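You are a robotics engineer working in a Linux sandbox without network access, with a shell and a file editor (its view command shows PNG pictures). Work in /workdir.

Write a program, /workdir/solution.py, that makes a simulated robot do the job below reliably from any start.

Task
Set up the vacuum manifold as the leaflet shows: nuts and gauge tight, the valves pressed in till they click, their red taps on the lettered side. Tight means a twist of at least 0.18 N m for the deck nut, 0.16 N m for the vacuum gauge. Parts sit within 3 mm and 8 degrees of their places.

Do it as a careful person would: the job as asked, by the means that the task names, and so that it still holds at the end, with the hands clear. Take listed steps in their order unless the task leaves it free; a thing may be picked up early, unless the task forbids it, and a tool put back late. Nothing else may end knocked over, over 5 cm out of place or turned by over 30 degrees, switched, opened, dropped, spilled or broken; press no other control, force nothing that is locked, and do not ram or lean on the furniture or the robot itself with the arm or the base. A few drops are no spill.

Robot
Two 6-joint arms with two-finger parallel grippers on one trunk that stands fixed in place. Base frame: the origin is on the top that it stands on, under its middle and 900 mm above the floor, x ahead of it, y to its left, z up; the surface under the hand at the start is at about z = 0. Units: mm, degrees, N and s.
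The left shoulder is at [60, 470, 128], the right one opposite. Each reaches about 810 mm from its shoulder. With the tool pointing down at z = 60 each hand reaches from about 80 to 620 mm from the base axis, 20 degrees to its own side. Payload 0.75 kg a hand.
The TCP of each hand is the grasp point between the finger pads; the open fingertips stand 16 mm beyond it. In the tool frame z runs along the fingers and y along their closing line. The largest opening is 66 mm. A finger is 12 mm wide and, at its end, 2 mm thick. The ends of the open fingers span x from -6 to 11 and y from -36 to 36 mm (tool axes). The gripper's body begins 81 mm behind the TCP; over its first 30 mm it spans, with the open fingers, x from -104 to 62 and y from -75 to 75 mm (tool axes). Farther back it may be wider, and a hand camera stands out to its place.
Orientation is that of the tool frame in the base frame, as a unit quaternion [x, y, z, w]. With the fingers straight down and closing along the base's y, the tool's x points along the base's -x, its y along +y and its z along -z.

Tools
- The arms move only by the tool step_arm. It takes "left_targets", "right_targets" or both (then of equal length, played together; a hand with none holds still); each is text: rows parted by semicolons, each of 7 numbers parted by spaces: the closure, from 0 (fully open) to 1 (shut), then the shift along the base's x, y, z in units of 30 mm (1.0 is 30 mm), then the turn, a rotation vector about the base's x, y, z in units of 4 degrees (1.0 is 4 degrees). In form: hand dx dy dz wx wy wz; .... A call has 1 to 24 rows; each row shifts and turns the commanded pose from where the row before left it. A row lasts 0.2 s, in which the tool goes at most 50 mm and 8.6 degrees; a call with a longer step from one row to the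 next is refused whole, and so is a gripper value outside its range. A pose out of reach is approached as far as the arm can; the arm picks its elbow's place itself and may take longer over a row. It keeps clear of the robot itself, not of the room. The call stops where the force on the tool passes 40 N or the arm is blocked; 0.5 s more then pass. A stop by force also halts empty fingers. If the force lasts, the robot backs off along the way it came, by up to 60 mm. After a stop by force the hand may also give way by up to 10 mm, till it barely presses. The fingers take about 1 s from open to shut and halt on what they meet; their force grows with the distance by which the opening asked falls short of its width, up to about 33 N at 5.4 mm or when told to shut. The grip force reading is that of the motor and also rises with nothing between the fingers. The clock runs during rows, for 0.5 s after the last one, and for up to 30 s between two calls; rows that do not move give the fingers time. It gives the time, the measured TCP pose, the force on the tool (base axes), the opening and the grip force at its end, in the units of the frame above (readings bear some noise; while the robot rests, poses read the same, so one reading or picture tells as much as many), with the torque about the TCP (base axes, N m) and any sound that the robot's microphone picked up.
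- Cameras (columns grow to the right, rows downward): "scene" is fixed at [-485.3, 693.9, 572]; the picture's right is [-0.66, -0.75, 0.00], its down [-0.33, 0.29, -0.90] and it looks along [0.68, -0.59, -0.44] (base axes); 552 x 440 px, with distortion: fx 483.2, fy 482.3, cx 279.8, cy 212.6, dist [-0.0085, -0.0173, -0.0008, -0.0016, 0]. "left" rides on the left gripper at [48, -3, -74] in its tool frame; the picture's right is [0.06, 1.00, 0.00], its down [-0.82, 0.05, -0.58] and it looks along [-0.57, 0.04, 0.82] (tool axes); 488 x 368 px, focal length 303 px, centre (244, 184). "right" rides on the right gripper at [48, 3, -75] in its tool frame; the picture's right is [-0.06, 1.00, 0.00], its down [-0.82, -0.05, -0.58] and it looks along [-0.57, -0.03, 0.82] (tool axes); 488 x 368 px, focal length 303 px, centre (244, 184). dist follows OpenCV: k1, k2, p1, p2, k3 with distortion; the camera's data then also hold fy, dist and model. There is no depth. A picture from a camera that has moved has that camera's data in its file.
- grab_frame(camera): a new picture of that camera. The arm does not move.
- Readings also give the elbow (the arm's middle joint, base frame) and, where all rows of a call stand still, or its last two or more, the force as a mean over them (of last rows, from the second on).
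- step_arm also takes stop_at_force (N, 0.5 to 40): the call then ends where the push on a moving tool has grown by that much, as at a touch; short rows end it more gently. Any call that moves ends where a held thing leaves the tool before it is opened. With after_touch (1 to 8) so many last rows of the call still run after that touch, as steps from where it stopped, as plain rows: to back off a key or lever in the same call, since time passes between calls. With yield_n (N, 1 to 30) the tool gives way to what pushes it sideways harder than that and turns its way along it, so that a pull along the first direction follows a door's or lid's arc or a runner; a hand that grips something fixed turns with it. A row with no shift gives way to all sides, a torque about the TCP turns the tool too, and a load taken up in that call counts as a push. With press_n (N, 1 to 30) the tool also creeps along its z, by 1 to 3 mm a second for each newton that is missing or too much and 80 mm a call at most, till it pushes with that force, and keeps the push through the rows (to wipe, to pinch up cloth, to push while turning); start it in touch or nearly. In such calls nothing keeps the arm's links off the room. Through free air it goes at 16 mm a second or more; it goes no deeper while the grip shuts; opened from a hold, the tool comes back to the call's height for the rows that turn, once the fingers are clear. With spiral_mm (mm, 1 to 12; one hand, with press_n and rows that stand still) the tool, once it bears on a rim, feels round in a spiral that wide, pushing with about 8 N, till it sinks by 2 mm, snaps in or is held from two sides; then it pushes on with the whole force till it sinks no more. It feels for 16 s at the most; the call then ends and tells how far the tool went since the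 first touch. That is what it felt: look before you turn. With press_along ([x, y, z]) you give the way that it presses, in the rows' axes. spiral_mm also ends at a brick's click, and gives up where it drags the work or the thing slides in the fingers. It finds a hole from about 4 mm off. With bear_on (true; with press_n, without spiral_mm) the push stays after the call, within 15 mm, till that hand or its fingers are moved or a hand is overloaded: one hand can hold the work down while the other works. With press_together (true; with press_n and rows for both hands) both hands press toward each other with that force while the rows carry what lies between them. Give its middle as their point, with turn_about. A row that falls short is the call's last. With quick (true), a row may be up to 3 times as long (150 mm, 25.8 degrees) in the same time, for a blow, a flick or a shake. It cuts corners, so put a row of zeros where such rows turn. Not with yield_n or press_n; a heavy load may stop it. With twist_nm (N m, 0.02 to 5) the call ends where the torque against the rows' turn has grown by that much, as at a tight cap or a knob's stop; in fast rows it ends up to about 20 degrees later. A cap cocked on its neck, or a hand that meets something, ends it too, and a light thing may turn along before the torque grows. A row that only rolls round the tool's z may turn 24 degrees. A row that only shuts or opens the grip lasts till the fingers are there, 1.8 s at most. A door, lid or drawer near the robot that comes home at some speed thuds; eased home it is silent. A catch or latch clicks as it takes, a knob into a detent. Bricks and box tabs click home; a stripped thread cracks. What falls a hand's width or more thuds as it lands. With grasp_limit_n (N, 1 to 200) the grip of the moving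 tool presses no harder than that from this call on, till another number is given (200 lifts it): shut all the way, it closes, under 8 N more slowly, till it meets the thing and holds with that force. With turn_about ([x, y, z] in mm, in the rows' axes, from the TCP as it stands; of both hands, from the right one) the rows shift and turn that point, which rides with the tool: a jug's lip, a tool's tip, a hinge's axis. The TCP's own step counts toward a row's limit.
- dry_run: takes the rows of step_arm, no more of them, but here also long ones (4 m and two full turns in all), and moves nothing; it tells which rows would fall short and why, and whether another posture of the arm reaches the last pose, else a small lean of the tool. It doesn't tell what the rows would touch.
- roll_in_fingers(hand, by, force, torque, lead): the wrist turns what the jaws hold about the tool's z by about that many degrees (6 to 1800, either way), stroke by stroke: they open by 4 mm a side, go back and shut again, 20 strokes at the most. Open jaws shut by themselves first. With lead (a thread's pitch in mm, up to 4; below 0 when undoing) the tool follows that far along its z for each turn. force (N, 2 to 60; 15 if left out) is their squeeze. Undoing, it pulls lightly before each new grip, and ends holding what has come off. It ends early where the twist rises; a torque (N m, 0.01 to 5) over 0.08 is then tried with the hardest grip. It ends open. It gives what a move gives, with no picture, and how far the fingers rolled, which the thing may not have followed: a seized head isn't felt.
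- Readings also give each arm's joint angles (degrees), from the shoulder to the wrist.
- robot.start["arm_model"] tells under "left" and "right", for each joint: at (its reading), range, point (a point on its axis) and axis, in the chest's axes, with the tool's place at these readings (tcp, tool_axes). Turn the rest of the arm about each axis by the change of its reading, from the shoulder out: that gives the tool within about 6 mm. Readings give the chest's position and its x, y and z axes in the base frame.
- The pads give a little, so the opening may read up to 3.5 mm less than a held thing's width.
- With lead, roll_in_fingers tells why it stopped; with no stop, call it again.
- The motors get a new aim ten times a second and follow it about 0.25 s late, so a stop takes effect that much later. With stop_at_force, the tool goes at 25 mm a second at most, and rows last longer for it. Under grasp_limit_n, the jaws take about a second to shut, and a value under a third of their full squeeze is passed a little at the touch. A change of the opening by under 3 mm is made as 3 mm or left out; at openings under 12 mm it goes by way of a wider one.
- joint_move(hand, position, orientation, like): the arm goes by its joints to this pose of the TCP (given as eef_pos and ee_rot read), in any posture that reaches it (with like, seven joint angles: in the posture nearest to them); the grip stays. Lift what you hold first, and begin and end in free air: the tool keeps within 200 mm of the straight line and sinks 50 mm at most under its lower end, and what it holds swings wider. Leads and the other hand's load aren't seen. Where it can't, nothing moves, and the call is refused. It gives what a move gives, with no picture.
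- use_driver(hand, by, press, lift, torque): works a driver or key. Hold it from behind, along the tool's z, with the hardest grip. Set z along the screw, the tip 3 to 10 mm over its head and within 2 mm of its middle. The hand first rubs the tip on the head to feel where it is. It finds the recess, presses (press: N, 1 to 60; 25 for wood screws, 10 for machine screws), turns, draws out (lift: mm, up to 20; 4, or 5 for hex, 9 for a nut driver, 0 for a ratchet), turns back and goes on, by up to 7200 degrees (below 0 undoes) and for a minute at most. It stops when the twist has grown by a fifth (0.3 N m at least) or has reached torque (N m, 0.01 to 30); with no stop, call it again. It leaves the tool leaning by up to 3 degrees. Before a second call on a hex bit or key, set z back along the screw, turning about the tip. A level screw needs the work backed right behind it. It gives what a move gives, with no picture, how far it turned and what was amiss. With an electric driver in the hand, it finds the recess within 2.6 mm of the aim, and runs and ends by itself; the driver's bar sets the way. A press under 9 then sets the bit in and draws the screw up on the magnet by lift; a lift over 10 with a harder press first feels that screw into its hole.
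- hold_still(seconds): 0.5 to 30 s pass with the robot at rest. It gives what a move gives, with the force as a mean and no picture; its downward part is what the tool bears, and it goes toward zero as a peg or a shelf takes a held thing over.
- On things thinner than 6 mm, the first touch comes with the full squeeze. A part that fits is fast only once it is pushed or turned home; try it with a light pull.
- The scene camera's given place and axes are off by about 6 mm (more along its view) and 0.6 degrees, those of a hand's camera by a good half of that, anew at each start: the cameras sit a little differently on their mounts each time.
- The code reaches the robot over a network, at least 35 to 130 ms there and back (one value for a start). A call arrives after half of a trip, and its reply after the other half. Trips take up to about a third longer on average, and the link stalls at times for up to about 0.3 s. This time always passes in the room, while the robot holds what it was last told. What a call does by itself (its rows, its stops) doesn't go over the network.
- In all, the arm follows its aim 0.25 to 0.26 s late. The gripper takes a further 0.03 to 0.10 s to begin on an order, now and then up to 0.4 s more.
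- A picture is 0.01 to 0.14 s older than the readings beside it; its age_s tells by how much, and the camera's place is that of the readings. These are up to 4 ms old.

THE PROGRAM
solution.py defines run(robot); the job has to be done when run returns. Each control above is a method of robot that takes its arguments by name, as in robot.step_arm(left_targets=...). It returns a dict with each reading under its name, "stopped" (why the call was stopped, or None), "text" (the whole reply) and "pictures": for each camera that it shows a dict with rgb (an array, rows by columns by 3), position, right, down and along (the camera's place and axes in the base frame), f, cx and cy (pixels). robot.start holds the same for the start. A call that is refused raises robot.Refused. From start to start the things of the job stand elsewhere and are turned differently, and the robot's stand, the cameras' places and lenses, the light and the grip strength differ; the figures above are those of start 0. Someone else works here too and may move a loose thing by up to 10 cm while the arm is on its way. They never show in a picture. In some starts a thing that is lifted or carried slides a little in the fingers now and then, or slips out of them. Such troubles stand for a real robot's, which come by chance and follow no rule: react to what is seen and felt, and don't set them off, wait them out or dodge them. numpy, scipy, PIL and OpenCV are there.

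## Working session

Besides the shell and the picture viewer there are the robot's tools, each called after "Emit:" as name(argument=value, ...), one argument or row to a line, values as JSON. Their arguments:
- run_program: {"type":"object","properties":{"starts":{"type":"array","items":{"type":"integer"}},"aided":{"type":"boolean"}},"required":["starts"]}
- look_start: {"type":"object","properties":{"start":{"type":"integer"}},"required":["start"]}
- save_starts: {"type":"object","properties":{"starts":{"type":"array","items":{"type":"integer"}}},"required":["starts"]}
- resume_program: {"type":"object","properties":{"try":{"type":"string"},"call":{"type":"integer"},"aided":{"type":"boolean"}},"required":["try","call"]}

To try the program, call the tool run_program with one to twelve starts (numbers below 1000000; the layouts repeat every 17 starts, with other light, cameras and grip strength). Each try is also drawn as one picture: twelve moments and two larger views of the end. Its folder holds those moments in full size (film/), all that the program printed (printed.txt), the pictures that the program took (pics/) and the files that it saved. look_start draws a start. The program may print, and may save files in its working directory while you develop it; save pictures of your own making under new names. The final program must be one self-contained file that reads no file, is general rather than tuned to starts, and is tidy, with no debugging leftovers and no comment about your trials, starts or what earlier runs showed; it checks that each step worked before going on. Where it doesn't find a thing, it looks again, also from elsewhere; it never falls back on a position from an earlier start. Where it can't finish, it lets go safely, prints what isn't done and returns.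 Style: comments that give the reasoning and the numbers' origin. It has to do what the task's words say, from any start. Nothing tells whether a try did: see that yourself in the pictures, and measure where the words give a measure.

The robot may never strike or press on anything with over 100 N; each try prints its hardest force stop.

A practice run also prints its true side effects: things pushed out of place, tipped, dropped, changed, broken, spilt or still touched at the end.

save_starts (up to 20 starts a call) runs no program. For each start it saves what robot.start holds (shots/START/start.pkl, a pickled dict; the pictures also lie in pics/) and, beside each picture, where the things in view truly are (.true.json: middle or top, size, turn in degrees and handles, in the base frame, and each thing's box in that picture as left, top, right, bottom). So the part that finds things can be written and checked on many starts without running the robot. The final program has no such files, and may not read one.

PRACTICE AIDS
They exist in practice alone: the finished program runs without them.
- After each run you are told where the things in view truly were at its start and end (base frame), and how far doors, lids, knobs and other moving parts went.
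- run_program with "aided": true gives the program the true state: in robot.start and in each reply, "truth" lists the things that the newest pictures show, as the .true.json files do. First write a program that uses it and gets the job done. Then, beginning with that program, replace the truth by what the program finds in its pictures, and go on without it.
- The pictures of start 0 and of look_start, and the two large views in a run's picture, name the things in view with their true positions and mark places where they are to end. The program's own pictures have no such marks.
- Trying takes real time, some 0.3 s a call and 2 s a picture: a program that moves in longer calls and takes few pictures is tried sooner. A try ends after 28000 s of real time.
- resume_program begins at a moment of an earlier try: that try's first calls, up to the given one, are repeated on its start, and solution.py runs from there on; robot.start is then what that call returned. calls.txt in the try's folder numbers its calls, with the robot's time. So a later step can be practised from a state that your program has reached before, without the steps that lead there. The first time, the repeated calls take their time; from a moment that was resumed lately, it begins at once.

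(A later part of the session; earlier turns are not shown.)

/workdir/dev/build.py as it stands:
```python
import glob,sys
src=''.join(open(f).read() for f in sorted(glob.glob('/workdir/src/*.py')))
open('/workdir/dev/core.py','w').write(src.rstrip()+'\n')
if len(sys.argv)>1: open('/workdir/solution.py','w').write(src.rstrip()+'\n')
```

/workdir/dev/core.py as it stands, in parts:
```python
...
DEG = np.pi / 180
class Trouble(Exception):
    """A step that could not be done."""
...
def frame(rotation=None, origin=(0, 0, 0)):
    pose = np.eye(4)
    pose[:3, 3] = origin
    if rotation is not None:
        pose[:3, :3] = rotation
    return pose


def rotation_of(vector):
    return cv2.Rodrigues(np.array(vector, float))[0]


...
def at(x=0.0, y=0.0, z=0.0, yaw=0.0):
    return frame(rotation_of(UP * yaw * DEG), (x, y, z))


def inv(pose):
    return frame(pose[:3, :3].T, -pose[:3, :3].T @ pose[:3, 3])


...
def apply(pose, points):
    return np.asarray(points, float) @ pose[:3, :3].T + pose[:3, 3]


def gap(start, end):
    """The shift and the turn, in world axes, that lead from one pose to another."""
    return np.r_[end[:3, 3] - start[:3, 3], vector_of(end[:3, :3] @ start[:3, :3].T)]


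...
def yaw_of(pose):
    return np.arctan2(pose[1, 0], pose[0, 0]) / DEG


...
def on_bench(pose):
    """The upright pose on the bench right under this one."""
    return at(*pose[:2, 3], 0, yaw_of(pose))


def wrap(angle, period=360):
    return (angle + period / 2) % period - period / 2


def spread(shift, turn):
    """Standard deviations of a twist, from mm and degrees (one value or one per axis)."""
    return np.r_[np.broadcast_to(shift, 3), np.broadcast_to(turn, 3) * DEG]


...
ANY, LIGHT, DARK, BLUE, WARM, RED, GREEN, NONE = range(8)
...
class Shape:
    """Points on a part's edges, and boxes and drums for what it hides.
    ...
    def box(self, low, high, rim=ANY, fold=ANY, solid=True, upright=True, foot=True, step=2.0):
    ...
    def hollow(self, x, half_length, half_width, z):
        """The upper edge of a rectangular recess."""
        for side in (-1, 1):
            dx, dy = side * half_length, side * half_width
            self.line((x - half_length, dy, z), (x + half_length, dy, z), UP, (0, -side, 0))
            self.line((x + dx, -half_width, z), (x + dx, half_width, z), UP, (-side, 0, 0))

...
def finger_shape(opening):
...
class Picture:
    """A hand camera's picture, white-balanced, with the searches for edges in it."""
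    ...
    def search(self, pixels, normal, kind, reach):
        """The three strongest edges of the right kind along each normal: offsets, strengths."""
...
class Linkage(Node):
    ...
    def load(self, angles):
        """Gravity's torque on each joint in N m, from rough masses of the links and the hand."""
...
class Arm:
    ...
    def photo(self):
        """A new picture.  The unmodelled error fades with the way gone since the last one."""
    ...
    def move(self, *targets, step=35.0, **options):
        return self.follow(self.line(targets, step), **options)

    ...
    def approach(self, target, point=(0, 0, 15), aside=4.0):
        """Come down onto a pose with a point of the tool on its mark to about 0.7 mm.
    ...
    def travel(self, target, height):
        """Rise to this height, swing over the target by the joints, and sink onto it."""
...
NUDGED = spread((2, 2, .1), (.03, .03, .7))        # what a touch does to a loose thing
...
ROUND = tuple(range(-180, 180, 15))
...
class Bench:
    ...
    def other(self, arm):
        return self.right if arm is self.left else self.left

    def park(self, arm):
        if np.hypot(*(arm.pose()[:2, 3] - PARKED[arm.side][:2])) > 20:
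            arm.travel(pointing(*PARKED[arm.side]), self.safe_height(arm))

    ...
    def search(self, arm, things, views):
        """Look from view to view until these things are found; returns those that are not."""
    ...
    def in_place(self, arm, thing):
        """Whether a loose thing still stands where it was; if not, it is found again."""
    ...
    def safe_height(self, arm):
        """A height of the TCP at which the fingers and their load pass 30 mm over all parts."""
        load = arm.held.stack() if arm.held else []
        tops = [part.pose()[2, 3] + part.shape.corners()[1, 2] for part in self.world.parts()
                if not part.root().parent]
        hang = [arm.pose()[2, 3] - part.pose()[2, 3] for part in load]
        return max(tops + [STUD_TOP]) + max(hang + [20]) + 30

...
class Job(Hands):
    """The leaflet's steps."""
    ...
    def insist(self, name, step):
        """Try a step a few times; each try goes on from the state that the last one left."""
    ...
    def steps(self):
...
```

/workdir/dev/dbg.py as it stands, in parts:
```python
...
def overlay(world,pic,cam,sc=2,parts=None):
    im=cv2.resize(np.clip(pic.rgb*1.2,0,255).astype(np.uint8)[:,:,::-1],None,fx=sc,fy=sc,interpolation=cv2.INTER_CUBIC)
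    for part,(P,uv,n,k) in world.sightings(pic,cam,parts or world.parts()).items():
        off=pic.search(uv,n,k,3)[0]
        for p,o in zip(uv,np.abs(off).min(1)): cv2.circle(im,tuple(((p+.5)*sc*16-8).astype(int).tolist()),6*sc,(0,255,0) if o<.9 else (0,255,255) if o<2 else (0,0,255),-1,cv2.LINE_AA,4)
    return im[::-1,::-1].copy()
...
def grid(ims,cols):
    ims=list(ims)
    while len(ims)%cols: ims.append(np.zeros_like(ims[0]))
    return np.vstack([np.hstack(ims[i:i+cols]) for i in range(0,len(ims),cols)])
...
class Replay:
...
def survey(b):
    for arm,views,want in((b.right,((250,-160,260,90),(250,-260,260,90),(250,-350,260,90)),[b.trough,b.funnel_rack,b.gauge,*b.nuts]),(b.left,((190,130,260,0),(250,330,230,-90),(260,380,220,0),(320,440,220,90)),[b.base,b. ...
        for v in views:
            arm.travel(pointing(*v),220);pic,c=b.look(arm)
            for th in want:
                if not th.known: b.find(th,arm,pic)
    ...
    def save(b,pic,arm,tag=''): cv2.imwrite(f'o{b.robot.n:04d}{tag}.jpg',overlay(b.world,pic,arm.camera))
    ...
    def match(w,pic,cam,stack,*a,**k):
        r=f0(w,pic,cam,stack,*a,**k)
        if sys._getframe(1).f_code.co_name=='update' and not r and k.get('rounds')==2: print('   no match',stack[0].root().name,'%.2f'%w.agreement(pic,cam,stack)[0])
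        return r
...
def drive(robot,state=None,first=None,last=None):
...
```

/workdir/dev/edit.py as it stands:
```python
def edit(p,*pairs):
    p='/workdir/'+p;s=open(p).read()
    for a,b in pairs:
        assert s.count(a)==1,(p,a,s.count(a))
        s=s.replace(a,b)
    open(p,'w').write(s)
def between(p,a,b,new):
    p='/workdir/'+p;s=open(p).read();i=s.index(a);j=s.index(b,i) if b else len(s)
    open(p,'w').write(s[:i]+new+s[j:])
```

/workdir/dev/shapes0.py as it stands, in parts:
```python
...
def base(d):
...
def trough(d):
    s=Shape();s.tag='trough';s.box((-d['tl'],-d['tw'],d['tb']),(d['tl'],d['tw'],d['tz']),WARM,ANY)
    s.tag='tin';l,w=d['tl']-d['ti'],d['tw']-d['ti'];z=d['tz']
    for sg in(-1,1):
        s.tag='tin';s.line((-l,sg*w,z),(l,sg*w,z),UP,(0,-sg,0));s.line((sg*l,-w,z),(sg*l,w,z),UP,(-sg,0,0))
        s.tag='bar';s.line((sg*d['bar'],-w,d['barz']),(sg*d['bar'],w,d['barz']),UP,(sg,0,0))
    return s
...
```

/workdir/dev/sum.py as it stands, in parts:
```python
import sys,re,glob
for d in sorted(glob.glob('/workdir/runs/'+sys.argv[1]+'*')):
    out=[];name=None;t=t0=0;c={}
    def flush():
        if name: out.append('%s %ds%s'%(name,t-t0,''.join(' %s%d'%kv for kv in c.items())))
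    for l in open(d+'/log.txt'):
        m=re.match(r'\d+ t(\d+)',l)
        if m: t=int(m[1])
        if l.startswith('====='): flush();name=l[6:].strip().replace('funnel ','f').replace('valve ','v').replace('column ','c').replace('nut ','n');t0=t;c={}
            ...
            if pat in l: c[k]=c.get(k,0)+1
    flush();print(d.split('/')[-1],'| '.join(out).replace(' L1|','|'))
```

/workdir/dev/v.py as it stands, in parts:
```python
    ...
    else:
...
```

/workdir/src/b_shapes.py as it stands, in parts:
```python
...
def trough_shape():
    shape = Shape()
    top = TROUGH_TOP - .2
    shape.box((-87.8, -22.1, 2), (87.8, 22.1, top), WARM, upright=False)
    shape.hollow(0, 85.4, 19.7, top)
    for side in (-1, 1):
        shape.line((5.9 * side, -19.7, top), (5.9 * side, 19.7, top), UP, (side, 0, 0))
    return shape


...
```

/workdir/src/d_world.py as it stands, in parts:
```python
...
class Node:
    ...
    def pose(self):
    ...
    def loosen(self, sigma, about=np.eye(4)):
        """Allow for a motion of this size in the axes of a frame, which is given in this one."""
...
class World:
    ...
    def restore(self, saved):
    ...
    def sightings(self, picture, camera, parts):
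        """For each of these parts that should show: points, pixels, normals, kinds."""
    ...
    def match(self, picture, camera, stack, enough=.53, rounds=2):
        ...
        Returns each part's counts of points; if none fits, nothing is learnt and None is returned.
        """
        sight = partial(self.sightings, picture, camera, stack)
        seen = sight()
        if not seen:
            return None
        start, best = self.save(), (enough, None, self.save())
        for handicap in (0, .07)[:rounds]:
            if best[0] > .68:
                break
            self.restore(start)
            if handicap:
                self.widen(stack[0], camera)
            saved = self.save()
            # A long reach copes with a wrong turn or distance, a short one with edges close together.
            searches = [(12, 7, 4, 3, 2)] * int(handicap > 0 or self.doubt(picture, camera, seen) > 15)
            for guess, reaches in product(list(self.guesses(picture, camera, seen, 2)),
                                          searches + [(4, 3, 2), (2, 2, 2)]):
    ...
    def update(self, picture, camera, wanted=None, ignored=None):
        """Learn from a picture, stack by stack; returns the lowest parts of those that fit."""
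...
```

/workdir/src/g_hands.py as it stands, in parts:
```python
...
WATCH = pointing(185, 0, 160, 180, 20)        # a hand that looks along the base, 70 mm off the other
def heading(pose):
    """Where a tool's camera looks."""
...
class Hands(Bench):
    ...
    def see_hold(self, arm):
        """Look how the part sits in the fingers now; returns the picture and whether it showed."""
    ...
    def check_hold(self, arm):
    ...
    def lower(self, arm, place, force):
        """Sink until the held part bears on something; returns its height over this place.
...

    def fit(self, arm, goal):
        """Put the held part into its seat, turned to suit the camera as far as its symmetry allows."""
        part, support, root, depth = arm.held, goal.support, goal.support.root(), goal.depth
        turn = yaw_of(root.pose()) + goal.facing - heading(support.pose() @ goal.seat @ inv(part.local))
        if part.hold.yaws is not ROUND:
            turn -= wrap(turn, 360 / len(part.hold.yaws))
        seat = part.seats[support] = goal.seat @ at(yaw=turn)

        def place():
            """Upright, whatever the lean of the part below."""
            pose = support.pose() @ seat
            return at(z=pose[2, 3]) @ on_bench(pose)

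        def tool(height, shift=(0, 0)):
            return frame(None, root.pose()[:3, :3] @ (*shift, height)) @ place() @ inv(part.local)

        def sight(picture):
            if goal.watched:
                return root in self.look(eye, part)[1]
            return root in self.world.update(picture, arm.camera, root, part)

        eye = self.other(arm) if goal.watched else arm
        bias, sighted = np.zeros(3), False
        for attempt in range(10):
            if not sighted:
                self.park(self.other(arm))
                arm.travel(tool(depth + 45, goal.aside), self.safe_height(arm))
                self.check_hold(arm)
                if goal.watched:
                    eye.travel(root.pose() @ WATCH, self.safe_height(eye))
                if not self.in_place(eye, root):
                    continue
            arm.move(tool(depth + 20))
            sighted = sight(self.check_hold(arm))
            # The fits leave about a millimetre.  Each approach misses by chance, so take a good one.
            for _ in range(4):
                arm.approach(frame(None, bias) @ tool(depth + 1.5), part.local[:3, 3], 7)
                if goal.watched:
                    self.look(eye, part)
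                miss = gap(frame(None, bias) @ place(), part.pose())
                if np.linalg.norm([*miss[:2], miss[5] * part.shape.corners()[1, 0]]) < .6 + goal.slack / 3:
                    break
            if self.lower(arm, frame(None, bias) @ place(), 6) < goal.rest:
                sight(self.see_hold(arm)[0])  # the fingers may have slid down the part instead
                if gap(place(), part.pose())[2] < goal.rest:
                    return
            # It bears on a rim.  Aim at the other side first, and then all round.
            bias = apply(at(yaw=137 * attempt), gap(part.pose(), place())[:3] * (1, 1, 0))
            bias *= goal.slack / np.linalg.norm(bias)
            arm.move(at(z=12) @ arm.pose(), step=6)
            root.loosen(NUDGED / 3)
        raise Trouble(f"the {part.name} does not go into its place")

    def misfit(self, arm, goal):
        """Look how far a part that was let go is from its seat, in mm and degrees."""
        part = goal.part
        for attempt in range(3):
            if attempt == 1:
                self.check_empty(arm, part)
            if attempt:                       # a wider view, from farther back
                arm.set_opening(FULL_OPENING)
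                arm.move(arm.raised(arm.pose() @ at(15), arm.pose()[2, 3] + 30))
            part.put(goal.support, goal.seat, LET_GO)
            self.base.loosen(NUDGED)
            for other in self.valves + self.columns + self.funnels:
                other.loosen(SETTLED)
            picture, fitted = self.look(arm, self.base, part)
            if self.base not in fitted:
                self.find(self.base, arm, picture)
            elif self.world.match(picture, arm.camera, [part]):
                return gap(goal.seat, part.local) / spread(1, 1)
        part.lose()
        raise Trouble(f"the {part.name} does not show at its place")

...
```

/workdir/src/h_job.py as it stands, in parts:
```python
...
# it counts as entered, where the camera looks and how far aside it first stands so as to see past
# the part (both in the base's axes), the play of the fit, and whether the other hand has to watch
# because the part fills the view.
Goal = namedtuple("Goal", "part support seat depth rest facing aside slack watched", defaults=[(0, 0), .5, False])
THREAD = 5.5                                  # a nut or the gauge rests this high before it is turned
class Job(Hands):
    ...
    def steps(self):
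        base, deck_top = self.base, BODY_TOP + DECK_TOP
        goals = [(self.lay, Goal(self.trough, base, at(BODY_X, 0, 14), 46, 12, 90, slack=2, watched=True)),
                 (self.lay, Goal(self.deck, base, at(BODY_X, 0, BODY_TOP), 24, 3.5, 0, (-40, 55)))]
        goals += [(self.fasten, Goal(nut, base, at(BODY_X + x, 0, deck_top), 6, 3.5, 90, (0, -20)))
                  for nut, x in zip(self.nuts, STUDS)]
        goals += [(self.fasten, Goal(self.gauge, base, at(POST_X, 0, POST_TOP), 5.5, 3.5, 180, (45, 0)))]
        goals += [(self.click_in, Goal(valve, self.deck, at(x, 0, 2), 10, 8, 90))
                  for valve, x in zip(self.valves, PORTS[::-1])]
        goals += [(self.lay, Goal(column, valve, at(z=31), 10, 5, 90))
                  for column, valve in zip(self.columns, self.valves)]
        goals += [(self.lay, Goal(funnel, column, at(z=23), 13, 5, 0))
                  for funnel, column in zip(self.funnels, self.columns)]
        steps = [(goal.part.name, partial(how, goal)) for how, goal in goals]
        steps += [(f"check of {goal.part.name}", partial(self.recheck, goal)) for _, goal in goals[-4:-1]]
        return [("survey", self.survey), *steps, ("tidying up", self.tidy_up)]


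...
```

```bash
cd /workdir; export OMP_NUM_THREADS=1 OPENBLAS_NUM_THREADS=1; cat > dev/t_tr.py <<'EOF'
import sys; sys.path.insert(0,'/workdir/dev')
from dbg import *
import copy
class Stop(Exception): pass
for run in sys.argv[1:]:
    rp=Replay(f'/workdir/runs/{run}/log.pkl')
    n,b=pickle.load(open(f'/workdir/runs/{run}/survey.pkl','rb'));rp.n=n;b.robot=b.left.robot=b.right.robot=rp;b.troubles=(Trouble,)
    looks=[]
    def look(arm,wanted=None,ignored=None):
        pic=arm.photo()
        if arm is b.right and b.left.held is b.trough:
            w=b.world;s0=w.save()
            for zb in (2,1,0.3):
                w.restore(s0)
                sh=Shape();sh.box((-87.8,-22.1,zb),(87.8,22.1,42.8),WARM,upright=True);sh.hollow(0,85.4,19.7,42.8);b.trough.shape=sh
                w.match(pic,arm.camera,[b.base]);r0=inv(b.base.pose())@b.trough.pose()
                w.match(pic,arm.camera,[b.trough]);r=inv(b.base.pose())@b.trough.pose()
                out=[]
                P,uv,nn,k=w.sightings(pic,arm.camera,[b.trough])[b.trough];off=pic.search(uv,nn,k,3)[0];off=np.take_along_axis(off,np.abs(off).argmin(1)[:,None],1)[:,0]
                near=P[:,0]*np.sign(r[0,0])>87.7
                for name,m in (('bot',near&(P[:,2]<zb+.01)),('top',near&(P[:,2]>42.7)),('sides',near&(np.abs(P[:,1])>22)),('far',P[:,0]*np.sign(r[0,0])<-87.7)):
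                    m=m&(np.abs(off)<3);out.append('%s %.2f/%d'%(name,np.median(off[m]) if m.any() else 9,m.sum()))
                print(run,rp.n,zb,'prior',r0[:3,3],'%.2f'%wrap(yaw_of(r0),180),'post',r[:3,3],'%.2f'%wrap(yaw_of(r),180),*out)
            w.restore(s0);looks.append(1)
            if len(looks)>1: raise Stop
        return pic,b.world.update(pic,arm.camera,wanted,ignored)
    b.look=look
    try: b.insist('t',b.steps()[1][1])
    except Stop: pass
EOF
python dev/t_tr.py 042_start47 042_start49 042_start55 042_start58
```

```text
042_start47 34 2 prior [-31.94   0.56 123.31] -0.56 post [-28.85   8.18 126.41] -0.71 bot 0.25/22 top 0.78/22 sides -0.25/40 far -0.10/10
042_start47 34 1 prior [-32.62   1.41 123.28] -0.58 post [-31.23   8.92 125.35] -0.76 bot -0.00/22 top -0.22/22 sides -0.18/42 far -0.24/10
042_start47 34 0.3 prior [-32.62   1.41 123.28] -0.58 post [-32.6    9.02 125.33] -0.82 bot -0.12/22 top -0.70/22 sides 0.04/42 far -0.30/10
042_start47 37 2 prior [-28.92  -0.98  80.96] -0.31 post [-28.89  -0.49  80.32] -0.09 bot 0.32/22 top -0.11/22 sides -0.72/40 far 0.08/12
042_start47 37 1 prior [-28.92  -0.98  80.96] -0.31 post [-29.82  -0.5   80.19] -0.11 bot -0.38/22 top -0.23/22 sides -0.51/40 far -0.10/12
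042_start47 37 0.3 prior [-28.92  -0.98  80.96] -0.31 post [-29.76  -0.48  80.2 ] -0.11 bot -1.17/22 top -0.23/22 sides -0.55/41 far -0.05/12
042_start49 34 2 prior [-29.74   2.43 121.3 ] -0.95 post [-22.84   2.47 119.92] -1.54 bot 0.24/22 top 0.31/22 sides -1.06/40 far -0.08/10
042_start49 34 1 prior [-29.75   2.41 121.3 ] -0.95 post [-25.19   2.69 120.05] -1.57 bot 1.01/22 top 0.51/22 sides -0.40/42 far -0.08/11
042_start49 34 0.3 prior [-29.75   2.41 121.3 ] -0.95 post [-25.36   2.78 120.06] -1.59 bot 0.22/22 top 0.42/22 sides -0.53/42 far -0.07/11
042_start49 37 2 prior [-30.27  -0.59  79.43] 0.06 post [-29.61  -0.34  80.63] 0.17 bot 0.53/22 top -0.10/22 sides -0.63/39 far -0.14/10
042_start49 37 1 prior [-30.27  -0.59  79.43] 0.06 post [-31.06  -0.24  79.73] 0.03 bot -0.10/22 top -0.34/22 sides -0.42/41 far 0.79/9
042_start49 37 0.3 prior [-30.27  -0.59  79.43] 0.06 post [-31.61  -0.31  79.77] 0.07 bot -0.58/22 top -0.53/22 sides -0.34/41 far 0.51/9
042_start55 43 2 prior [-28.62   1.91 120.84] 0.09 post [-26.68   5.18 121.86] 0.06 bot 0.33/22 top 0.33/22 sides -0.74/40 far -0.18/10
042_start55 43 1 prior [-28.62   1.91 120.84] 0.09 post [-27.96   5.07 121.97] 0.02 bot 0.15/22 top -0.67/22 sides -0.39/42 far -0.31/9
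042_start55 43 0.3 prior [-28.62   1.91 120.84] 0.09 post [-28.57   5.07 122.13] 0.00 bot 0.09/22 top 0.63/22 sides -0.22/42 far -0.33/10
042_start55 46 2 prior [-33.09  -1.93  81.31] 0.23 post [-32.83  -1.54  81.03] 0.39 bot 0.57/22 top -0.48/22 sides -1.02/39 far -0.12/10
042_start55 46 1 prior [-33.09  -1.93  81.32] 0.23 post [-33.61  -1.54  80.96] 0.37 bot -0.09/22 top -0.68/22 sides -0.92/40 far -0.21/10
042_start55 46 0.3 prior [-33.09  -1.93  81.31] 0.23 post [-33.91  -1.55  81.16] 0.33 bot -0.12/22 top 0.41/22 sides -0.79/40 far -0.15/10
t: the waste trough slipped out of the fingers
042_start58 83 2 prior [-31.91   0.25 117.29] 0.17 post [-31.53   4.05 117.12] 0.24 bot 1.58/22 top -0.43/22 sides -0.29/40 far 1.01/9
042_start58 83 1 prior [-31.92   0.26 117.29] 0.17 post [-31.92   4.13 117.1 ] 0.24 bot 0.53/22 top -0.58/22 sides -0.22/42 far 0.94/10
042_start58 83 0.3 prior [-31.94   0.26 117.29] 0.17 post [-33.7    4.11 116.78] 0.32 bot 0.01/22 top -0.28/22 sides -0.13/42 far 0.66/11
042_start58 86 2 prior [-30.87  -0.76  84.9 ] 0.43 post [-29.58   2.92  84.23] 0.58 bot 1.16/22 top -0.57/22 sides -0.54/39 far 0.40/9
042_start58 86 1 prior [-30.87  -0.76  84.9 ] 0.43 post [-30.04   2.91  84.39] 0.54 bot 0.86/22 top 0.59/22 sides -0.32/41 far 0.44/9
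042_start58 86 0.3 prior [-30.87  -0.76  84.9 ] 0.43 post [-31.53   2.98  83.85] 0.41 bot -0.11/22 top -0.60/22 sides -0.32/41 far 0.39/8
```

```bash
cd /workdir; cat > /tmp/e2.py <<'EOF'
import sys; sys.path.insert(0,'/workdir/dev')
from edit import *
edit('src/b_shapes.py',('shape.box((-87.8, -22.1, 2), (87.8, 22.1, top), WARM, upright=False)','shape.box((-87.8, -22.1, 1), (87.8, 22.1, top), WARM)'))
between('src/g_hands.py','    def fit(self, arm, goal):','    def misfit','''    def fit(self, arm, goal):
        """Put the held part into its seat, turned to suit the camera as far as its symmetry allows."""
        part, support, root, depth = arm.held, goal.support, goal.support.root(), goal.depth
        turn = yaw_of(root.pose()) + goal.facing - heading(support.pose() @ goal.seat @ inv(part.local))
        if part.hold.yaws is not ROUND:
            turn -= wrap(turn, 360 / len(part.hold.yaws))
        seat = part.seats[support] = goal.seat @ at(yaw=turn)

        def place():
            """Upright, whatever the lean of the part below."""
            pose = support.pose() @ seat
            return at(z=pose[2, 3]) @ on_bench(pose)

        def tool(height, shift=(0, 0), tilt=(0, 0)):
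            axes, (x, y, z) = root.pose()[:3, :3], place()[:3, 3]
            moved = frame(rotation_of(axes @ (*tilt, 0) * DEG), (x, y, z) + axes @ (*shift, height))
            return moved @ at(-x, -y, -z) @ place() @ inv(part.local)

        def sight(picture):
            if goal.bulky:
                return root in self.look(eye, part)[1]
            return root in self.world.update(picture, arm.camera, root, part)

        def straight_in():
            """The fits leave about a millimetre.  Each approach misses by chance, so take a good one."""
            for _ in range(4):
                arm.approach(frame(None, bias) @ tool(depth + 1.5), part.local[:3, 3], 7)
                if np.linalg.norm((gap(place(), part.pose())[:3] - bias)[:2]) < .75:
                    break

        def corner_first():
            """Tilted, one corner dips in with 4 mm to spare, and the two walls there guide the rest."""
            tilt = np.array([10, -3])
            arm.approach(frame(None, bias) @ tool(depth + 5, (2.5, 2.5), tilt), part.local[:3, 3], 0)
            arm.move(tool(depth - 4, (-2.5, -2.5), tilt), tool(depth - 16, (-1, -1)), step=2, stop_at_force=15)

        eye = self.other(arm) if goal.bulky else arm
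        bias, sighted = np.zeros(3), False
        for attempt in range(10):
            if not sighted:
                self.park(self.other(arm))
                arm.travel(tool(depth + 45, goal.aside), self.safe_height(arm))
                self.check_hold(arm)
                if goal.bulky:
                    eye.travel(root.pose() @ WATCH, self.safe_height(eye))
                if not self.in_place(eye, root):
                    continue
            arm.move(tool(depth + 20))
            sighted = sight(self.check_hold(arm))
            (corner_first if goal.bulky else straight_in)()
            if self.lower(arm, frame(None, bias) @ place(), 6) < goal.rest:
                sight(self.see_hold(arm)[0])  # the fingers may have slid down the part instead
                if gap(place(), part.pose())[2] < goal.rest:
                    return
            # It bears on a rim.  Aim half a millimetre to the other side first, and then all round.
            bias = apply(at(yaw=137 * attempt), gap(part.pose(), place())[:3] * (1, 1, 0))
            bias *= .5 / np.linalg.norm(bias)
            arm.move(at(z=12) @ arm.pose(), step=6)
            root.loosen(NUDGED / 3)
        raise Trouble(f"the {part.name} does not go into its place")

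''')
edit('src/h_job.py',
('''(both in the base's axes), the play of the fit, and whether the other hand has to watch
# because the part fills the view.
Goal = namedtuple("Goal", "part support seat depth rest facing aside slack watched", defaults=[(0, 0), .5, False])''',
'''(both in the base's axes).  A bulky part fills the view, so the other hand has to watch.
Goal = namedtuple("Goal", "part support seat depth rest facing aside bulky", defaults=[(0, 0), False])'''),
('slack=2, watched=True','bulky=True'))
EOF
python /tmp/e2.py; python dev/build.py
```

```text
(no output)
```

Emit:
run_program(
  starts=[47,49,55],
)

```text
start 47: the program ran to its end; ended at 106 s after 50 calls; force stops 0; side effects: none; picture: runs/043_start47/film.png
truly, at the start (base frame, mm): manifold base middle [217.0, 135.0, 42.0], turned -80.0 degrees; waste trough middle [272.0, -118.0, 22.0], turned -9.0 degrees; manifold deck middle [311.0, 408.0, 6.0], turned 1.0 degrees; spin column middle [218.0, 532.0, 26.0], turned -93.0 degrees; column funnel middle [112.0, -225.0, 34.0], turned -87.0 degrees; spin column middle [263.0, 530.0, 26.0], turned -93.0 degrees; column funnel middle [157.0, -222.0, 34.0], turned -87.0 degrees; spin column middle [307.0, 527.0, 26.0], turned -93.0 degrees; column funnel middle [202.0, -220.0, 34.0], turned -87.0 degrees; spin column middle [352.0, 525.0, 26.0], turned -93.0 degrees; column funnel middle [247.0, -218.0, 34.0], turned -87.0 degrees; deck nut middle [134.0, -327.0, 8.0], turned -59.0 degrees; deck nut middle [276.0, -292.0, 8.0], turned -67.0 degrees; vacuum gauge middle [423.0, -244.0, 18.0], turned -95.0 degrees; luer valve middle [212.0, 487.0, 29.0], turned -93.0 degrees; luer valve middle [257.0, 485.0, 29.0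], turned -93.0 degrees
truly, at the end (base frame, mm): manifold base middle [217.0, 135.0, 42.0], turned -80.0 degrees; waste trough middle [210.0, 166.0, 36.0], turned 101.0 degrees; manifold deck middle [311.0, 408.0, 6.0], turned 1.0 degrees; spin column middle [218.0, 532.0, 26.0], turned -93.0 degrees; column funnel middle [112.0, -225.0, 34.0], turned -87.0 degrees; spin column middle [263.0, 530.0, 26.0], turned -93.0 degrees; column funnel middle [157.0, -222.0, 34.0], turned -87.0 degrees; spin column middle [307.0, 527.0, 26.0], turned -93.0 degrees; column funnel middle [202.0, -220.0, 34.0], turned -87.0 degrees; spin column middle [352.0, 525.0, 26.0], turned -93.0 degrees; column funnel middle [247.0, -218.0, 34.0], turned -87.0 degrees; deck nut middle [134.0, -327.0, 8.0], turned -59.0 degrees; deck nut middle [276.0, -292.0, 8.0], turned -67.0 degrees; luer valve middle [212.0, 487.0, 29.0], turned -93.0 degrees; luer valve middle [257.0, 485.0, 29.0], turned -93.0 degrees; luer valve middle [302.0, 483.0, 29.0], turned -93.0 degrees

start 49: the program ran to its end; ended at 114 s after 61 calls; force stops 0; side effects: none; picture: runs/043_start49/film.png
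truly, at the start (base frame, mm): manifold base middle [195.0, 123.0, 42.0], turned -72.0 degrees; waste trough middle [196.0, -127.0, 22.0], turned -2.0 degrees; manifold deck middle [356.0, 372.0, 6.0], turned 3.0 degrees; spin column middle [238.0, 514.0, 26.0], turned -94.0 degrees; column funnel middle [212.0, -196.0, 34.0], turned -102.0 degrees; spin column middle [282.0, 511.0, 26.0], turned -94.0 degrees; column funnel middle [256.0, -205.0, 34.0], turned -102.0 degrees; spin column middle [327.0, 508.0, 26.0], turned -94.0 degrees; column funnel middle [300.0, -215.0, 34.0], turned -102.0 degrees; spin column middle [372.0, 505.0, 26.0], turned -94.0 degrees; column funnel middle [344.0, -224.0, 34.0], turned -102.0 degrees; deck nut middle [125.0, -186.0, 8.0], turned -71.0 degrees; deck nut middle [143.0, -292.0, 8.0], turned -61.0 degrees; vacuum gauge middle [318.0, -309.0, 18.0], turned -104.0 degrees; luer valve middle [232.0, 469.0, 29.0], turned -94.0 degrees; luer valve middle [277.0, 466.0, 29.0], turned -94.0 degrees
truly, at the end (base frame, mm): manifold base middle [195.0, 124.0, 42.0], turned -72.0 degrees; waste trough middle [185.0, 153.0, 36.0], turned 107.0 degrees; manifold deck middle [356.0, 372.0, 6.0], turned 3.0 degrees; spin column middle [238.0, 514.0, 26.0], turned -94.0 degrees; column funnel middle [212.0, -196.0, 34.0], turned -102.0 degrees; spin column middle [282.0, 511.0, 26.0], turned -94.0 degrees; column funnel middle [256.0, -205.0, 34.0], turned -102.0 degrees; spin column middle [327.0, 508.0, 26.0], turned -94.0 degrees; column funnel middle [300.0, -215.0, 34.0], turned -102.0 degrees; spin column middle [372.0, 505.0, 26.0], turned -94.0 degrees; column funnel middle [344.0, -224.0, 34.0], turned -102.0 degrees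; deck nut middle [125.0, -186.0, 8.0], turned -71.0 degrees; deck nut middle [143.0, -292.0, 8.0], turned -61.0 degrees; luer valve middle [232.0, 469.0, 29.0], turned -94.0 degrees; luer valve middle [277.0, 466.0, 29.0], turned -94.0 degrees; luer valve middle [322.0, 463.0, 29.0], turned -94.0 degrees

start 55: the program ran to its end; ended at 108 s after 58 calls; force stops 0; side effects: none; picture: runs/043_start55/film.png
truly, at the start (base frame, mm): manifold base middle [228.0, 164.0, 42.0], turned -80.0 degrees; waste trough middle [173.0, -115.0, 22.0], turned 12.0 degrees; manifold deck middle [297.0, 392.0, 6.0], turned 0.0 degrees; spin column middle [245.0, 527.0, 26.0], turned -95.0 degrees; column funnel middle [323.0, -211.0, 34.0], turned -89.0 degrees; spin column middle [290.0, 523.0, 26.0], turned -95.0 degrees; column funnel middle [368.0, -210.0, 34.0], turned -89.0 degrees; spin column middle [334.0, 519.0, 26.0], turned -95.0 degrees; column funnel middle [413.0, -210.0, 34.0], turned -89.0 degrees; spin column middle [379.0, 515.0, 26.0], turned -95.0 degrees; column funnel middle [458.0, -209.0, 34.0], turned -89.0 degrees; deck nut middle [122.0, -223.0, 8.0], turned -117.0 degrees; deck nut middle [152.0, -322.0, 8.0], turned -98.0 degrees; vacuum gauge middle [217.0, -213.0, 18.0], turned -54.0 degrees; luer valve middle [238.0, 483.0, 29.0], turned -95.0 degrees; luer valve middle [283.0, 478.0, 29.0], turned -95.0 degrees
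truly, at the end (base frame, mm): manifold base middle [228.0, 164.0, 42.0], turned -80.0 degrees; waste trough middle [223.0, 194.0, 36.0], turned 100.0 degrees; manifold deck middle [297.0, 392.0, 6.0], turned 0.0 degrees; spin column middle [245.0, 527.0, 26.0], turned -95.0 degrees; column funnel middle [323.0, -211.0, 34.0], turned -89.0 degrees; spin column middle [290.0, 523.0, 26.0], turned -95.0 degrees; column funnel middle [368.0, -210.0, 34.0], turned -89.0 degrees; spin column middle [334.0, 519.0, 26.0], turned -95.0 degrees; column funnel middle [413.0, -210.0, 34.0], turned -89.0 degrees; spin column middle [379.0, 515.0, 26.0], turned -95.0 degrees; deck nut middle [122.0, -223.0, 8.0], turned -117.0 degrees; deck nut middle [152.0, -322.0, 8.0], turned -98.0 degrees; vacuum gauge middle [217.0, -213.0, 18.0], turned -54.0 degrees; luer valve middle [238.0, 483.0, 29.0], turned -95.0 degrees; luer valve middle [283.0, 478.0, 29.0], turned -95.0 degrees; luer valve middle [327.0, 474.0, 29.0], turned -95.0 degrees
```

```bash
cd /workdir; python dev/sum.py 043; for s in 47 49 55; do awk '/===== waste trough/{f=1} f' runs/043_start$s/log.txt | tail -n +8| cut -c1-150|head -22; done
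```

```text
043_start47 survey 43s NF8| waste trough 63s L1 H1 M1
043_start49 survey 42s NF8| waste trough 72s L2
043_start55 survey 41s NF7| waste trough 67s L1
32 t76 l hold waste trough:178/216 0.62 in tool [15.34 -1.13 44.77] tilt 20.5 w 11.0
34 t80 r look base:0.86/642 trough:0.67/266 vrack:0.72/245 deck:0.82/171
36 t83 l hold waste trough:177/218 0.74 in tool [14.45 -0.69 45.6 ] tilt 20.5 w 11.0
37 t80 r look base:0.80/545 vrack:0.66/321 trough:0.70/279 deck:0.82/190
42 t91 l approach miss [-0.16 -0.74  0.69 -0.12 -0.14 -0.14]
43 t95 l stop_a=15 tips [208.64 164.15  73.05] F [ 1.1 -4.5 -3.2] Tz -0.22 j6 -95 w 11.0  
44 t96 l stop_a=6 tips [208.53 164.13  72.94] F [ 1.  -1.  -0.1] Tz 0.0 j6 -95 w 11.0 row 3: F  
45 t100 l stop_a=6 tips [208.49 163.41  48.34] F [ 0.7 -0.8 -1.4] Tz -0.14 j6 -97 w 11.0 row 15: F  
45 t100 l lower -> height 1.9 miss [-0.11 -3.69]
46 t100 l hold NOT waste trough:36/144 0.07 in tool [14.61 -0.87 46.17] tilt 20.6 w 11.0
   no match waste trough 0.22
47 t80 r look vrack:0.69/333 deck:0.63/212
50 t106 l look base:0.90/312
50 t106 l SEAT waste trough:340/433 0.79 [-1.04 -1.02  0.32 -0.33  0.   -0.03] base (210.3 136.7 0.0 yaw -80.4 tilt 0.0)
== state wastetrough call 50
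31 t72 l hold waste trough:186/224 0.87 in tool [12.03  0.85 44.04] tilt 19.9 w 11.3
33 t76 r look base:0.87/630 vrack:0.72/260 trough:0.54/276 deck:0.93/116
35 t78 l hold waste trough:178/219 0.86 in tool [13.   -0.37 41.99] tilt 19.8 w 11.3
36 t76 r look base:0.80/580 vrack:0.71/300 trough:0.61/282 deck:0.92/128
41 t86 l approach miss [-0.38  0.55 -0.92  0.08 -0.1  -0.11]
42 t88 l stop_a=15 tips [188.59 149.47  86.96] F [-0.6  1.2  0.4] Tz 0.02 j6 -123 w 11.3 row 7: F  
43 t89 l stop_a=6 tips [188.18 149.04  85.07] F [ 0.4 -1.8 -0.8] Tz 0.02 j6 -122 w 11.7 row 4: F  
44 t90 l stop_a=6 tips [188.25 149.06  85.11] F [-0.7  0.4  0.8] Tz -0.04 j6 -121 w 11.3 row 4: F  
44 t90 l lower -> height 42.5 miss [ 1.48 -3.11]
47 t93 l hold waste trough:190/221 0.90 in tool [12.2   0.12 42.51] tilt 18.3 w 11.3
48 t76 r look base:0.74/564 trough:0.61/284 vrack:0.68/282 deck:0.88/119
53 t101 l approach miss [-0.26  0.66 -1.08 -0.05 -0.    0.13]
54 t105 l stop_a=15 tips [189.83 150.33  68.62] F [ 0.8 -3.9 -2.6] Tz 0.01 j6 -111 w 11.3  
55 t107 l stop_a=6 tips [190.7  150.63  57.5 ] F [ 1.  -1.3 -4.3] Tz -0.09 j6 -112 w 11.3 row 9: F  
56 t110 l stop_a=6 tips [190.56 150.54  43.54] F [-0.2  0.6 -1.9] Tz 0.03 j6 -113 w 11.3 row 10: F  
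56 t110 l lower -> height 1.0 miss [-1.59 -1.59]
57 t110 l hold waste trough:66/87 0.69 in tool [12.6   0.37 43.31] tilt 18.4 w 11.3
58 t76 r look base:0.76/719 vrack:0.72/270 trough:0.57/237 deck:0.94/119
61 t114 l look base:0.80/352 deck:0.85/63
61 t114 l SEAT waste trough:383/433 0.87 [ 0.02 -0.94  1.69  0.51  0.34  0.09] base (198.4 121.6 -0.0 yaw -72.4 tilt 0.0)
== state wastetrough call 61
35 t73 l stop_a=12 tips [ 166.75 -117.43   26.83] F [ 0.  -0.4  2.7] Tz 0.01 j6 -4 w 35.9  
37 t75 l PICKED waste trough w 10.9 heading -78 lean 20
39 t77 l hold waste trough:155/195 0.72 in tool [10.57 -0.03 40.54] tilt 19.9 w 10.9
41 t82 l hold waste trough:182/196 0.93 in tool [10.55 -0.6  40.67] tilt 19.7 w 10.9
43 t86 r look base:0.86/655 vrack:0.70/279 trough:0.65/262 deck:0.77/167
45 t88 l hold waste trough:182/197 0.93 in tool [ 9.96 -0.94 41.12] tilt 19.7 w 10.9
46 t86 r look base:0.87/583 vrack:0.65/339 trough:0.58/271 deck:0.75/176
51 t96 l approach miss [ 0.27 -0.24  0.21 -0.5  -0.19  0.01]
52 t100 l stop_a=15 tips [217.17 192.44  66.01] F [ 2.3 -2.1 -2.1] Tz -0.13 j6 -97 w 11.3  
53 t104 l stop_a=6 tips [218.65 192.09  41.23] F [-0.5 -1.4  0.6] Tz -0.02 j6 -100 w 10.9 row 14: F  
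53 t104 l lower -> height 0.9 miss [-0.3  -0.64]
54 t104 l hold waste trough:68/75 0.94 in tool [ 8.79 -0.69 41.59] tilt 17.5 w 10.9
55 t86 r look vrack:0.67/343 trough:0.57/207 deck:0.78/197
58 t108 l look base:0.97/275 deck:0.95/37
58 t108 l SEAT waste trough:311/380 0.86 [-0.16 -0.12  0.12  0.49  0.04  0.01] base (223.7 161.3 0.0 yaw -80.0 tilt 0.0)
== state wastetrough call 58
```

```bash
cd /workdir; python dev/v.py 2 0.8 043_start47 36h 46h 47 043_start49 35h
```

```text
(no output)
```

View /workdir/dev/m.png

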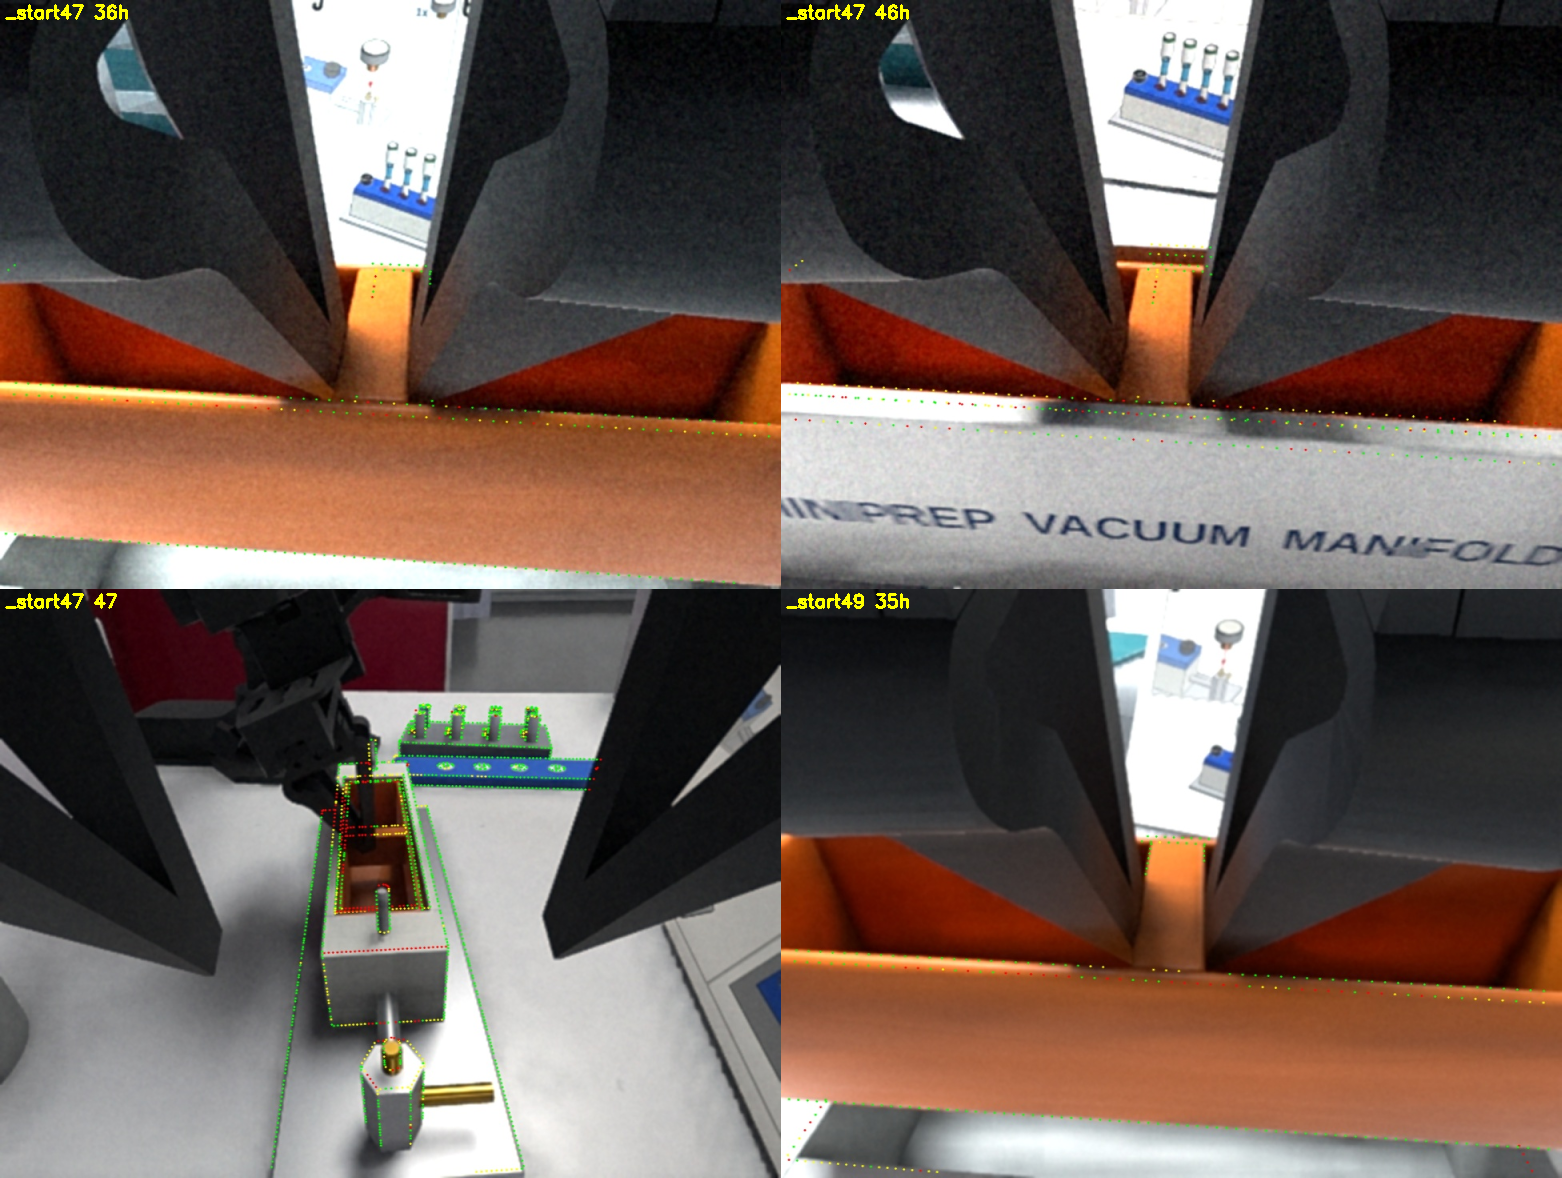

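```bash
cd /workdir; export OMP_NUM_THREADS=1 OPENBLAS_NUM_THREADS=1; cat > dev/t_m.py <<'EOF'
import sys; sys.path.insert(0,'/workdir/dev')
from dbg import *
ims=[]
for run in sys.argv[1:]:
    rp=Replay(f'/workdir/runs/{run}/log.pkl');b=Job(rp)
    for a in (b.left,b.right):
        print(run,a.side,a.calibrated,(inv(a.mount)@a.camera.local)[:3,3],np.sqrt(np.diag(b.world.cov)[a.camera.slot])/spread(1,1))
    a=b.left;pic=Picture(rp.start['pictures']['left']);a.tool.shape=finger_shape(a.opening);ims.append(overlay(b.world,pic,a.camera,2,[a.tool]));a.tool.shape=None
    for f in ('survey','wastetrough'):
        n,c=pickle.load(open(f'/workdir/runs/{run}/{f}.pkl','rb'))
        print('  ',f,[(inv(a.mount)@a.camera.local)[:3,3] for a in (c.left,c.right)])
cv2.imwrite('dev/m.png',cv2.resize(grid(ims,2),None,fx=.8,fy=.8))
EOF
python dev/t_m.py 043_start47 043_start49
```

```text
043_start47 left False [0. 0. 0.] [2.   2.   4.   0.35 0.35 0.35]
043_start47 right False [0. 0. 0.] [2.   2.   4.   0.35 0.35 0.35]
   survey [array([ 0.37, -0.59,  0.43]), array([0.2 , 0.03, 1.35])]
   wastetrough [array([ 0.51, -1.01,  2.29]), array([0.02, 0.15, 3.89])]
043_start49 left False [0. 0. 0.] [2.   2.   4.   0.35 0.35 0.35]
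043_start49 right False [0. 0. 0.] [2.   2.   4.   0.35 0.35 0.35]
   survey [array([ 1.13, -0.51, -2.44]), array([ 0.12, -0.47,  1.13])]
   wastetrough [array([-0.04, -0.4 , -1.69]), array([-0.2 , -0.68,  4.27])]
```

View /workdir/dev/m.png

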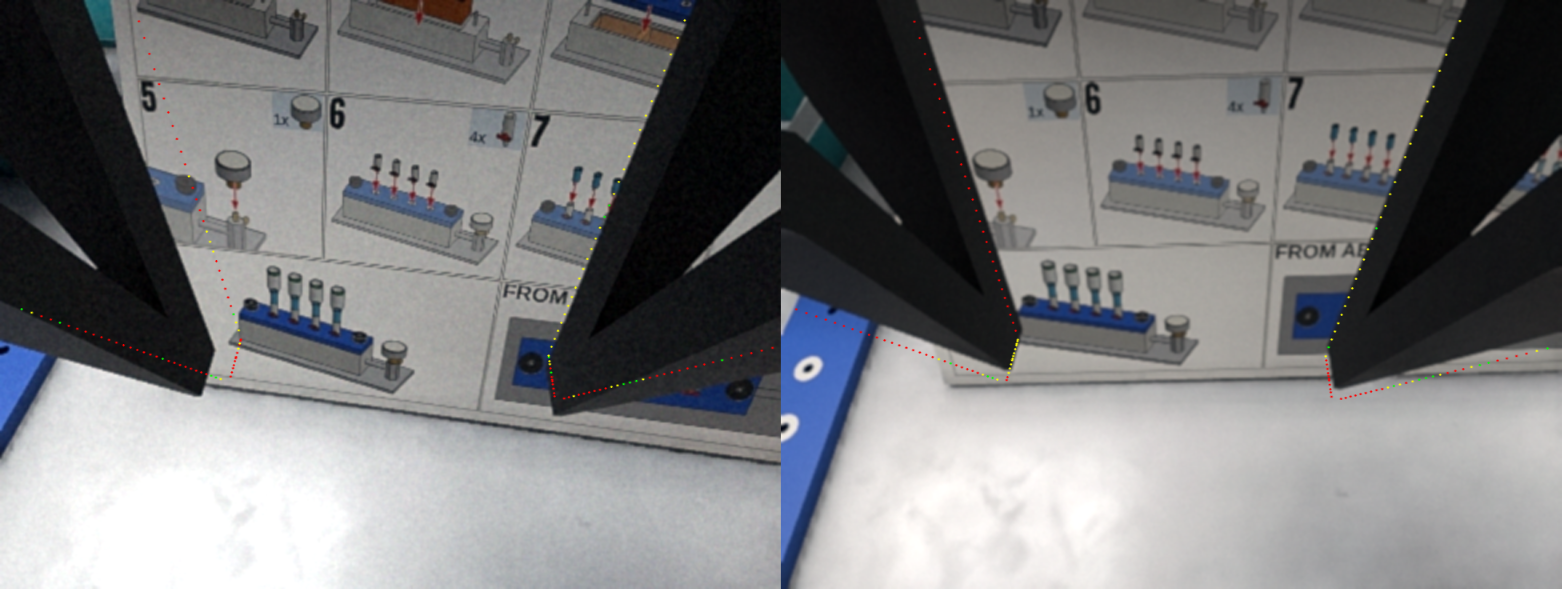

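```bash
cd /workdir; export OMP_NUM_THREADS=1 OPENBLAS_NUM_THREADS=1; cat > /tmp/e3.py <<'EOF'
import sys; sys.path.insert(0,'/workdir/dev')
from edit import *
edit('src/d_world.py',('            if best[0] > .68:\n','            if best[1] and best[0] > .68:\n'))
edit('src/g_hands.py',('''            arm.approach(frame(None, bias) @ tool(depth + 5, (2.5, 2.5), tilt), part.local[:3, 3], 0)
            arm.move(tool(depth - 4, (-2.5, -2.5), tilt), tool(depth - 16, (-1, -1)), step=2, stop_at_force=15)
''','''            arm.approach(frame(None, bias) @ tool(depth + 4.5, (3, 3), tilt), part.local[:3, 3], 0)
            arm.move(tool(depth + 2, (-2.5, -2.5), tilt), tool(depth - 6, (-2.5, -2.5), .7 * tilt),
                     tool(depth - 16, (-1, -1)), step=2, stop_at_force=15)
'''))
EOF
python /tmp/e3.py; python dev/build.py; cat > /tmp/t.py <<'EOF'
import sys; sys.path.insert(0,'/workdir/dev')
from dbg import *
import glob
for f in sorted(glob.glob('/workdir/runs/041*/log.pkl')):
    rp=Replay(f);b=Job(rp)
    print(f[-19:-8],*[(a.calibrated,(inv(a.mount)@a.camera.local)[:3,3].round(1).tolist()) for a in (b.left,b.right)])
EOF
python /tmp/t.py; sed -n 1,60p runs/041_start56/calls.txt | head -3; grep -n "== state" runs/041_start56/log.txt | tail -3;  grep -n "== state" runs/041_start53/log.txt | tail -2
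```

```text
041_start47 (True, [-3.0, 1.7, 7.4]) (True, [-1.1, -2.8, 4.7])
041_start48 (True, [2.1, 2.2, 0.7]) (True, [4.1, 2.9, 5.1])
041_start49 (True, [0.3, -1.3, -0.6]) (True, [1.2, -2.2, 3.1])
041_start50 (True, [1.3, 2.0, 4.8]) (True, [-0.2, 2.1, -5.3])
041_start51 (True, [1.4, 2.9, 3.0]) (True, [3.2, -2.6, 0.8])
041_start52 (True, [1.7, 1.8, -5.1]) (True, [-0.4, -0.5, 1.2])
041_start53 (True, [0.9, 2.2, 5.9]) (True, [-1.8, 1.5, -0.2])
041_start54 (True, [-3.4, 1.4, 2.0]) (True, [0.7, -2.1, -10.5])
041_start55 (True, [0.8, -1.1, 10.1]) (True, [-2.8, 0.8, 3.1])
041_start56 (True, [-0.4, -0.6, 3.2]) (True, [-1.3, 1.9, -0.6])
041_start57 (True, [-4.4, 2.5, -4.3]) (True, [0.0, 2.0, 7.2])
041_start58 (True, [-5.7, -1.2, 2.9]) (True, [4.9, 1.6, 3.3])
1 0.8 s step_arm
2 5.7 s step_arm
3 5.7 s grab_frame
345:== state column1 call 781
364:== state column2 call 813
383:== state column3 call 845
110:== state nut1 call 208
158:== state nut2 call 330
```

```bash
cd /workdir; cat >> dev/dbg.py <<'EOF'
class Hybrid:
    """logged replies from call n0 to call n1, then the live robot"""
    def __init__(s,robot,run,n0,n1): s.r=robot;s.Refused=robot.Refused;s.start=robot.start;s.l=pickle.load(open(f'/workdir/runs/{run}/log.pkl','rb'));s.k=n0;s.n1=n1
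    def __getattr__(s,name):
        def call(**kw):
            s.k+=1
            if s.k<=s.n1:
                assert s.l[s.k][0]==name,(s.k,name);return s.l[s.k][2]
            return getattr(s.r,name)(**kw)
        return call
EOF
python - <<'EOF'
import re
p='/workdir/dev/dbg.py';s=open(p).read()
s=s.replace("""    for a in (b.left,b.right):
        if not hasattr(a,'heard')""","""    new={p.name:p for p in Job(type('R',(),dict(start=pickle.load(open('/workdir/runs/'+path.split('/')[0]+'/log.pkl','rb'))[0][2],Refused=RuntimeError))).world.nodes if p.name} if 'pictures' in pickle.load(open('/workdir/runs/'+path.split('/')[0]+'/log.pkl','rb'))[0][2] else {}
    for p in b.world.nodes:
        if p.name in new:
            p.hold=new[p.name].hold
            for k,v in vars(new[p.name]).items():
                if not hasattr(p,k): setattr(p,k,v)
    for a in (b.left,b.right):
        if not hasattr(a,'heard')""")
open(p,'w').write(s)
EOF
cat > solution.py <<'EOF'
import sys; sys.path.insert(0,'/workdir/dev')
from dbg import *
def run(robot):
    sys.stdout=open('log.txt','w',buffering=1)
    drive(Hybrid(robot,'041_start56',845,876),'041_start56/column3','column 4','column 4')
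EOF
```

```text
(no output)
```

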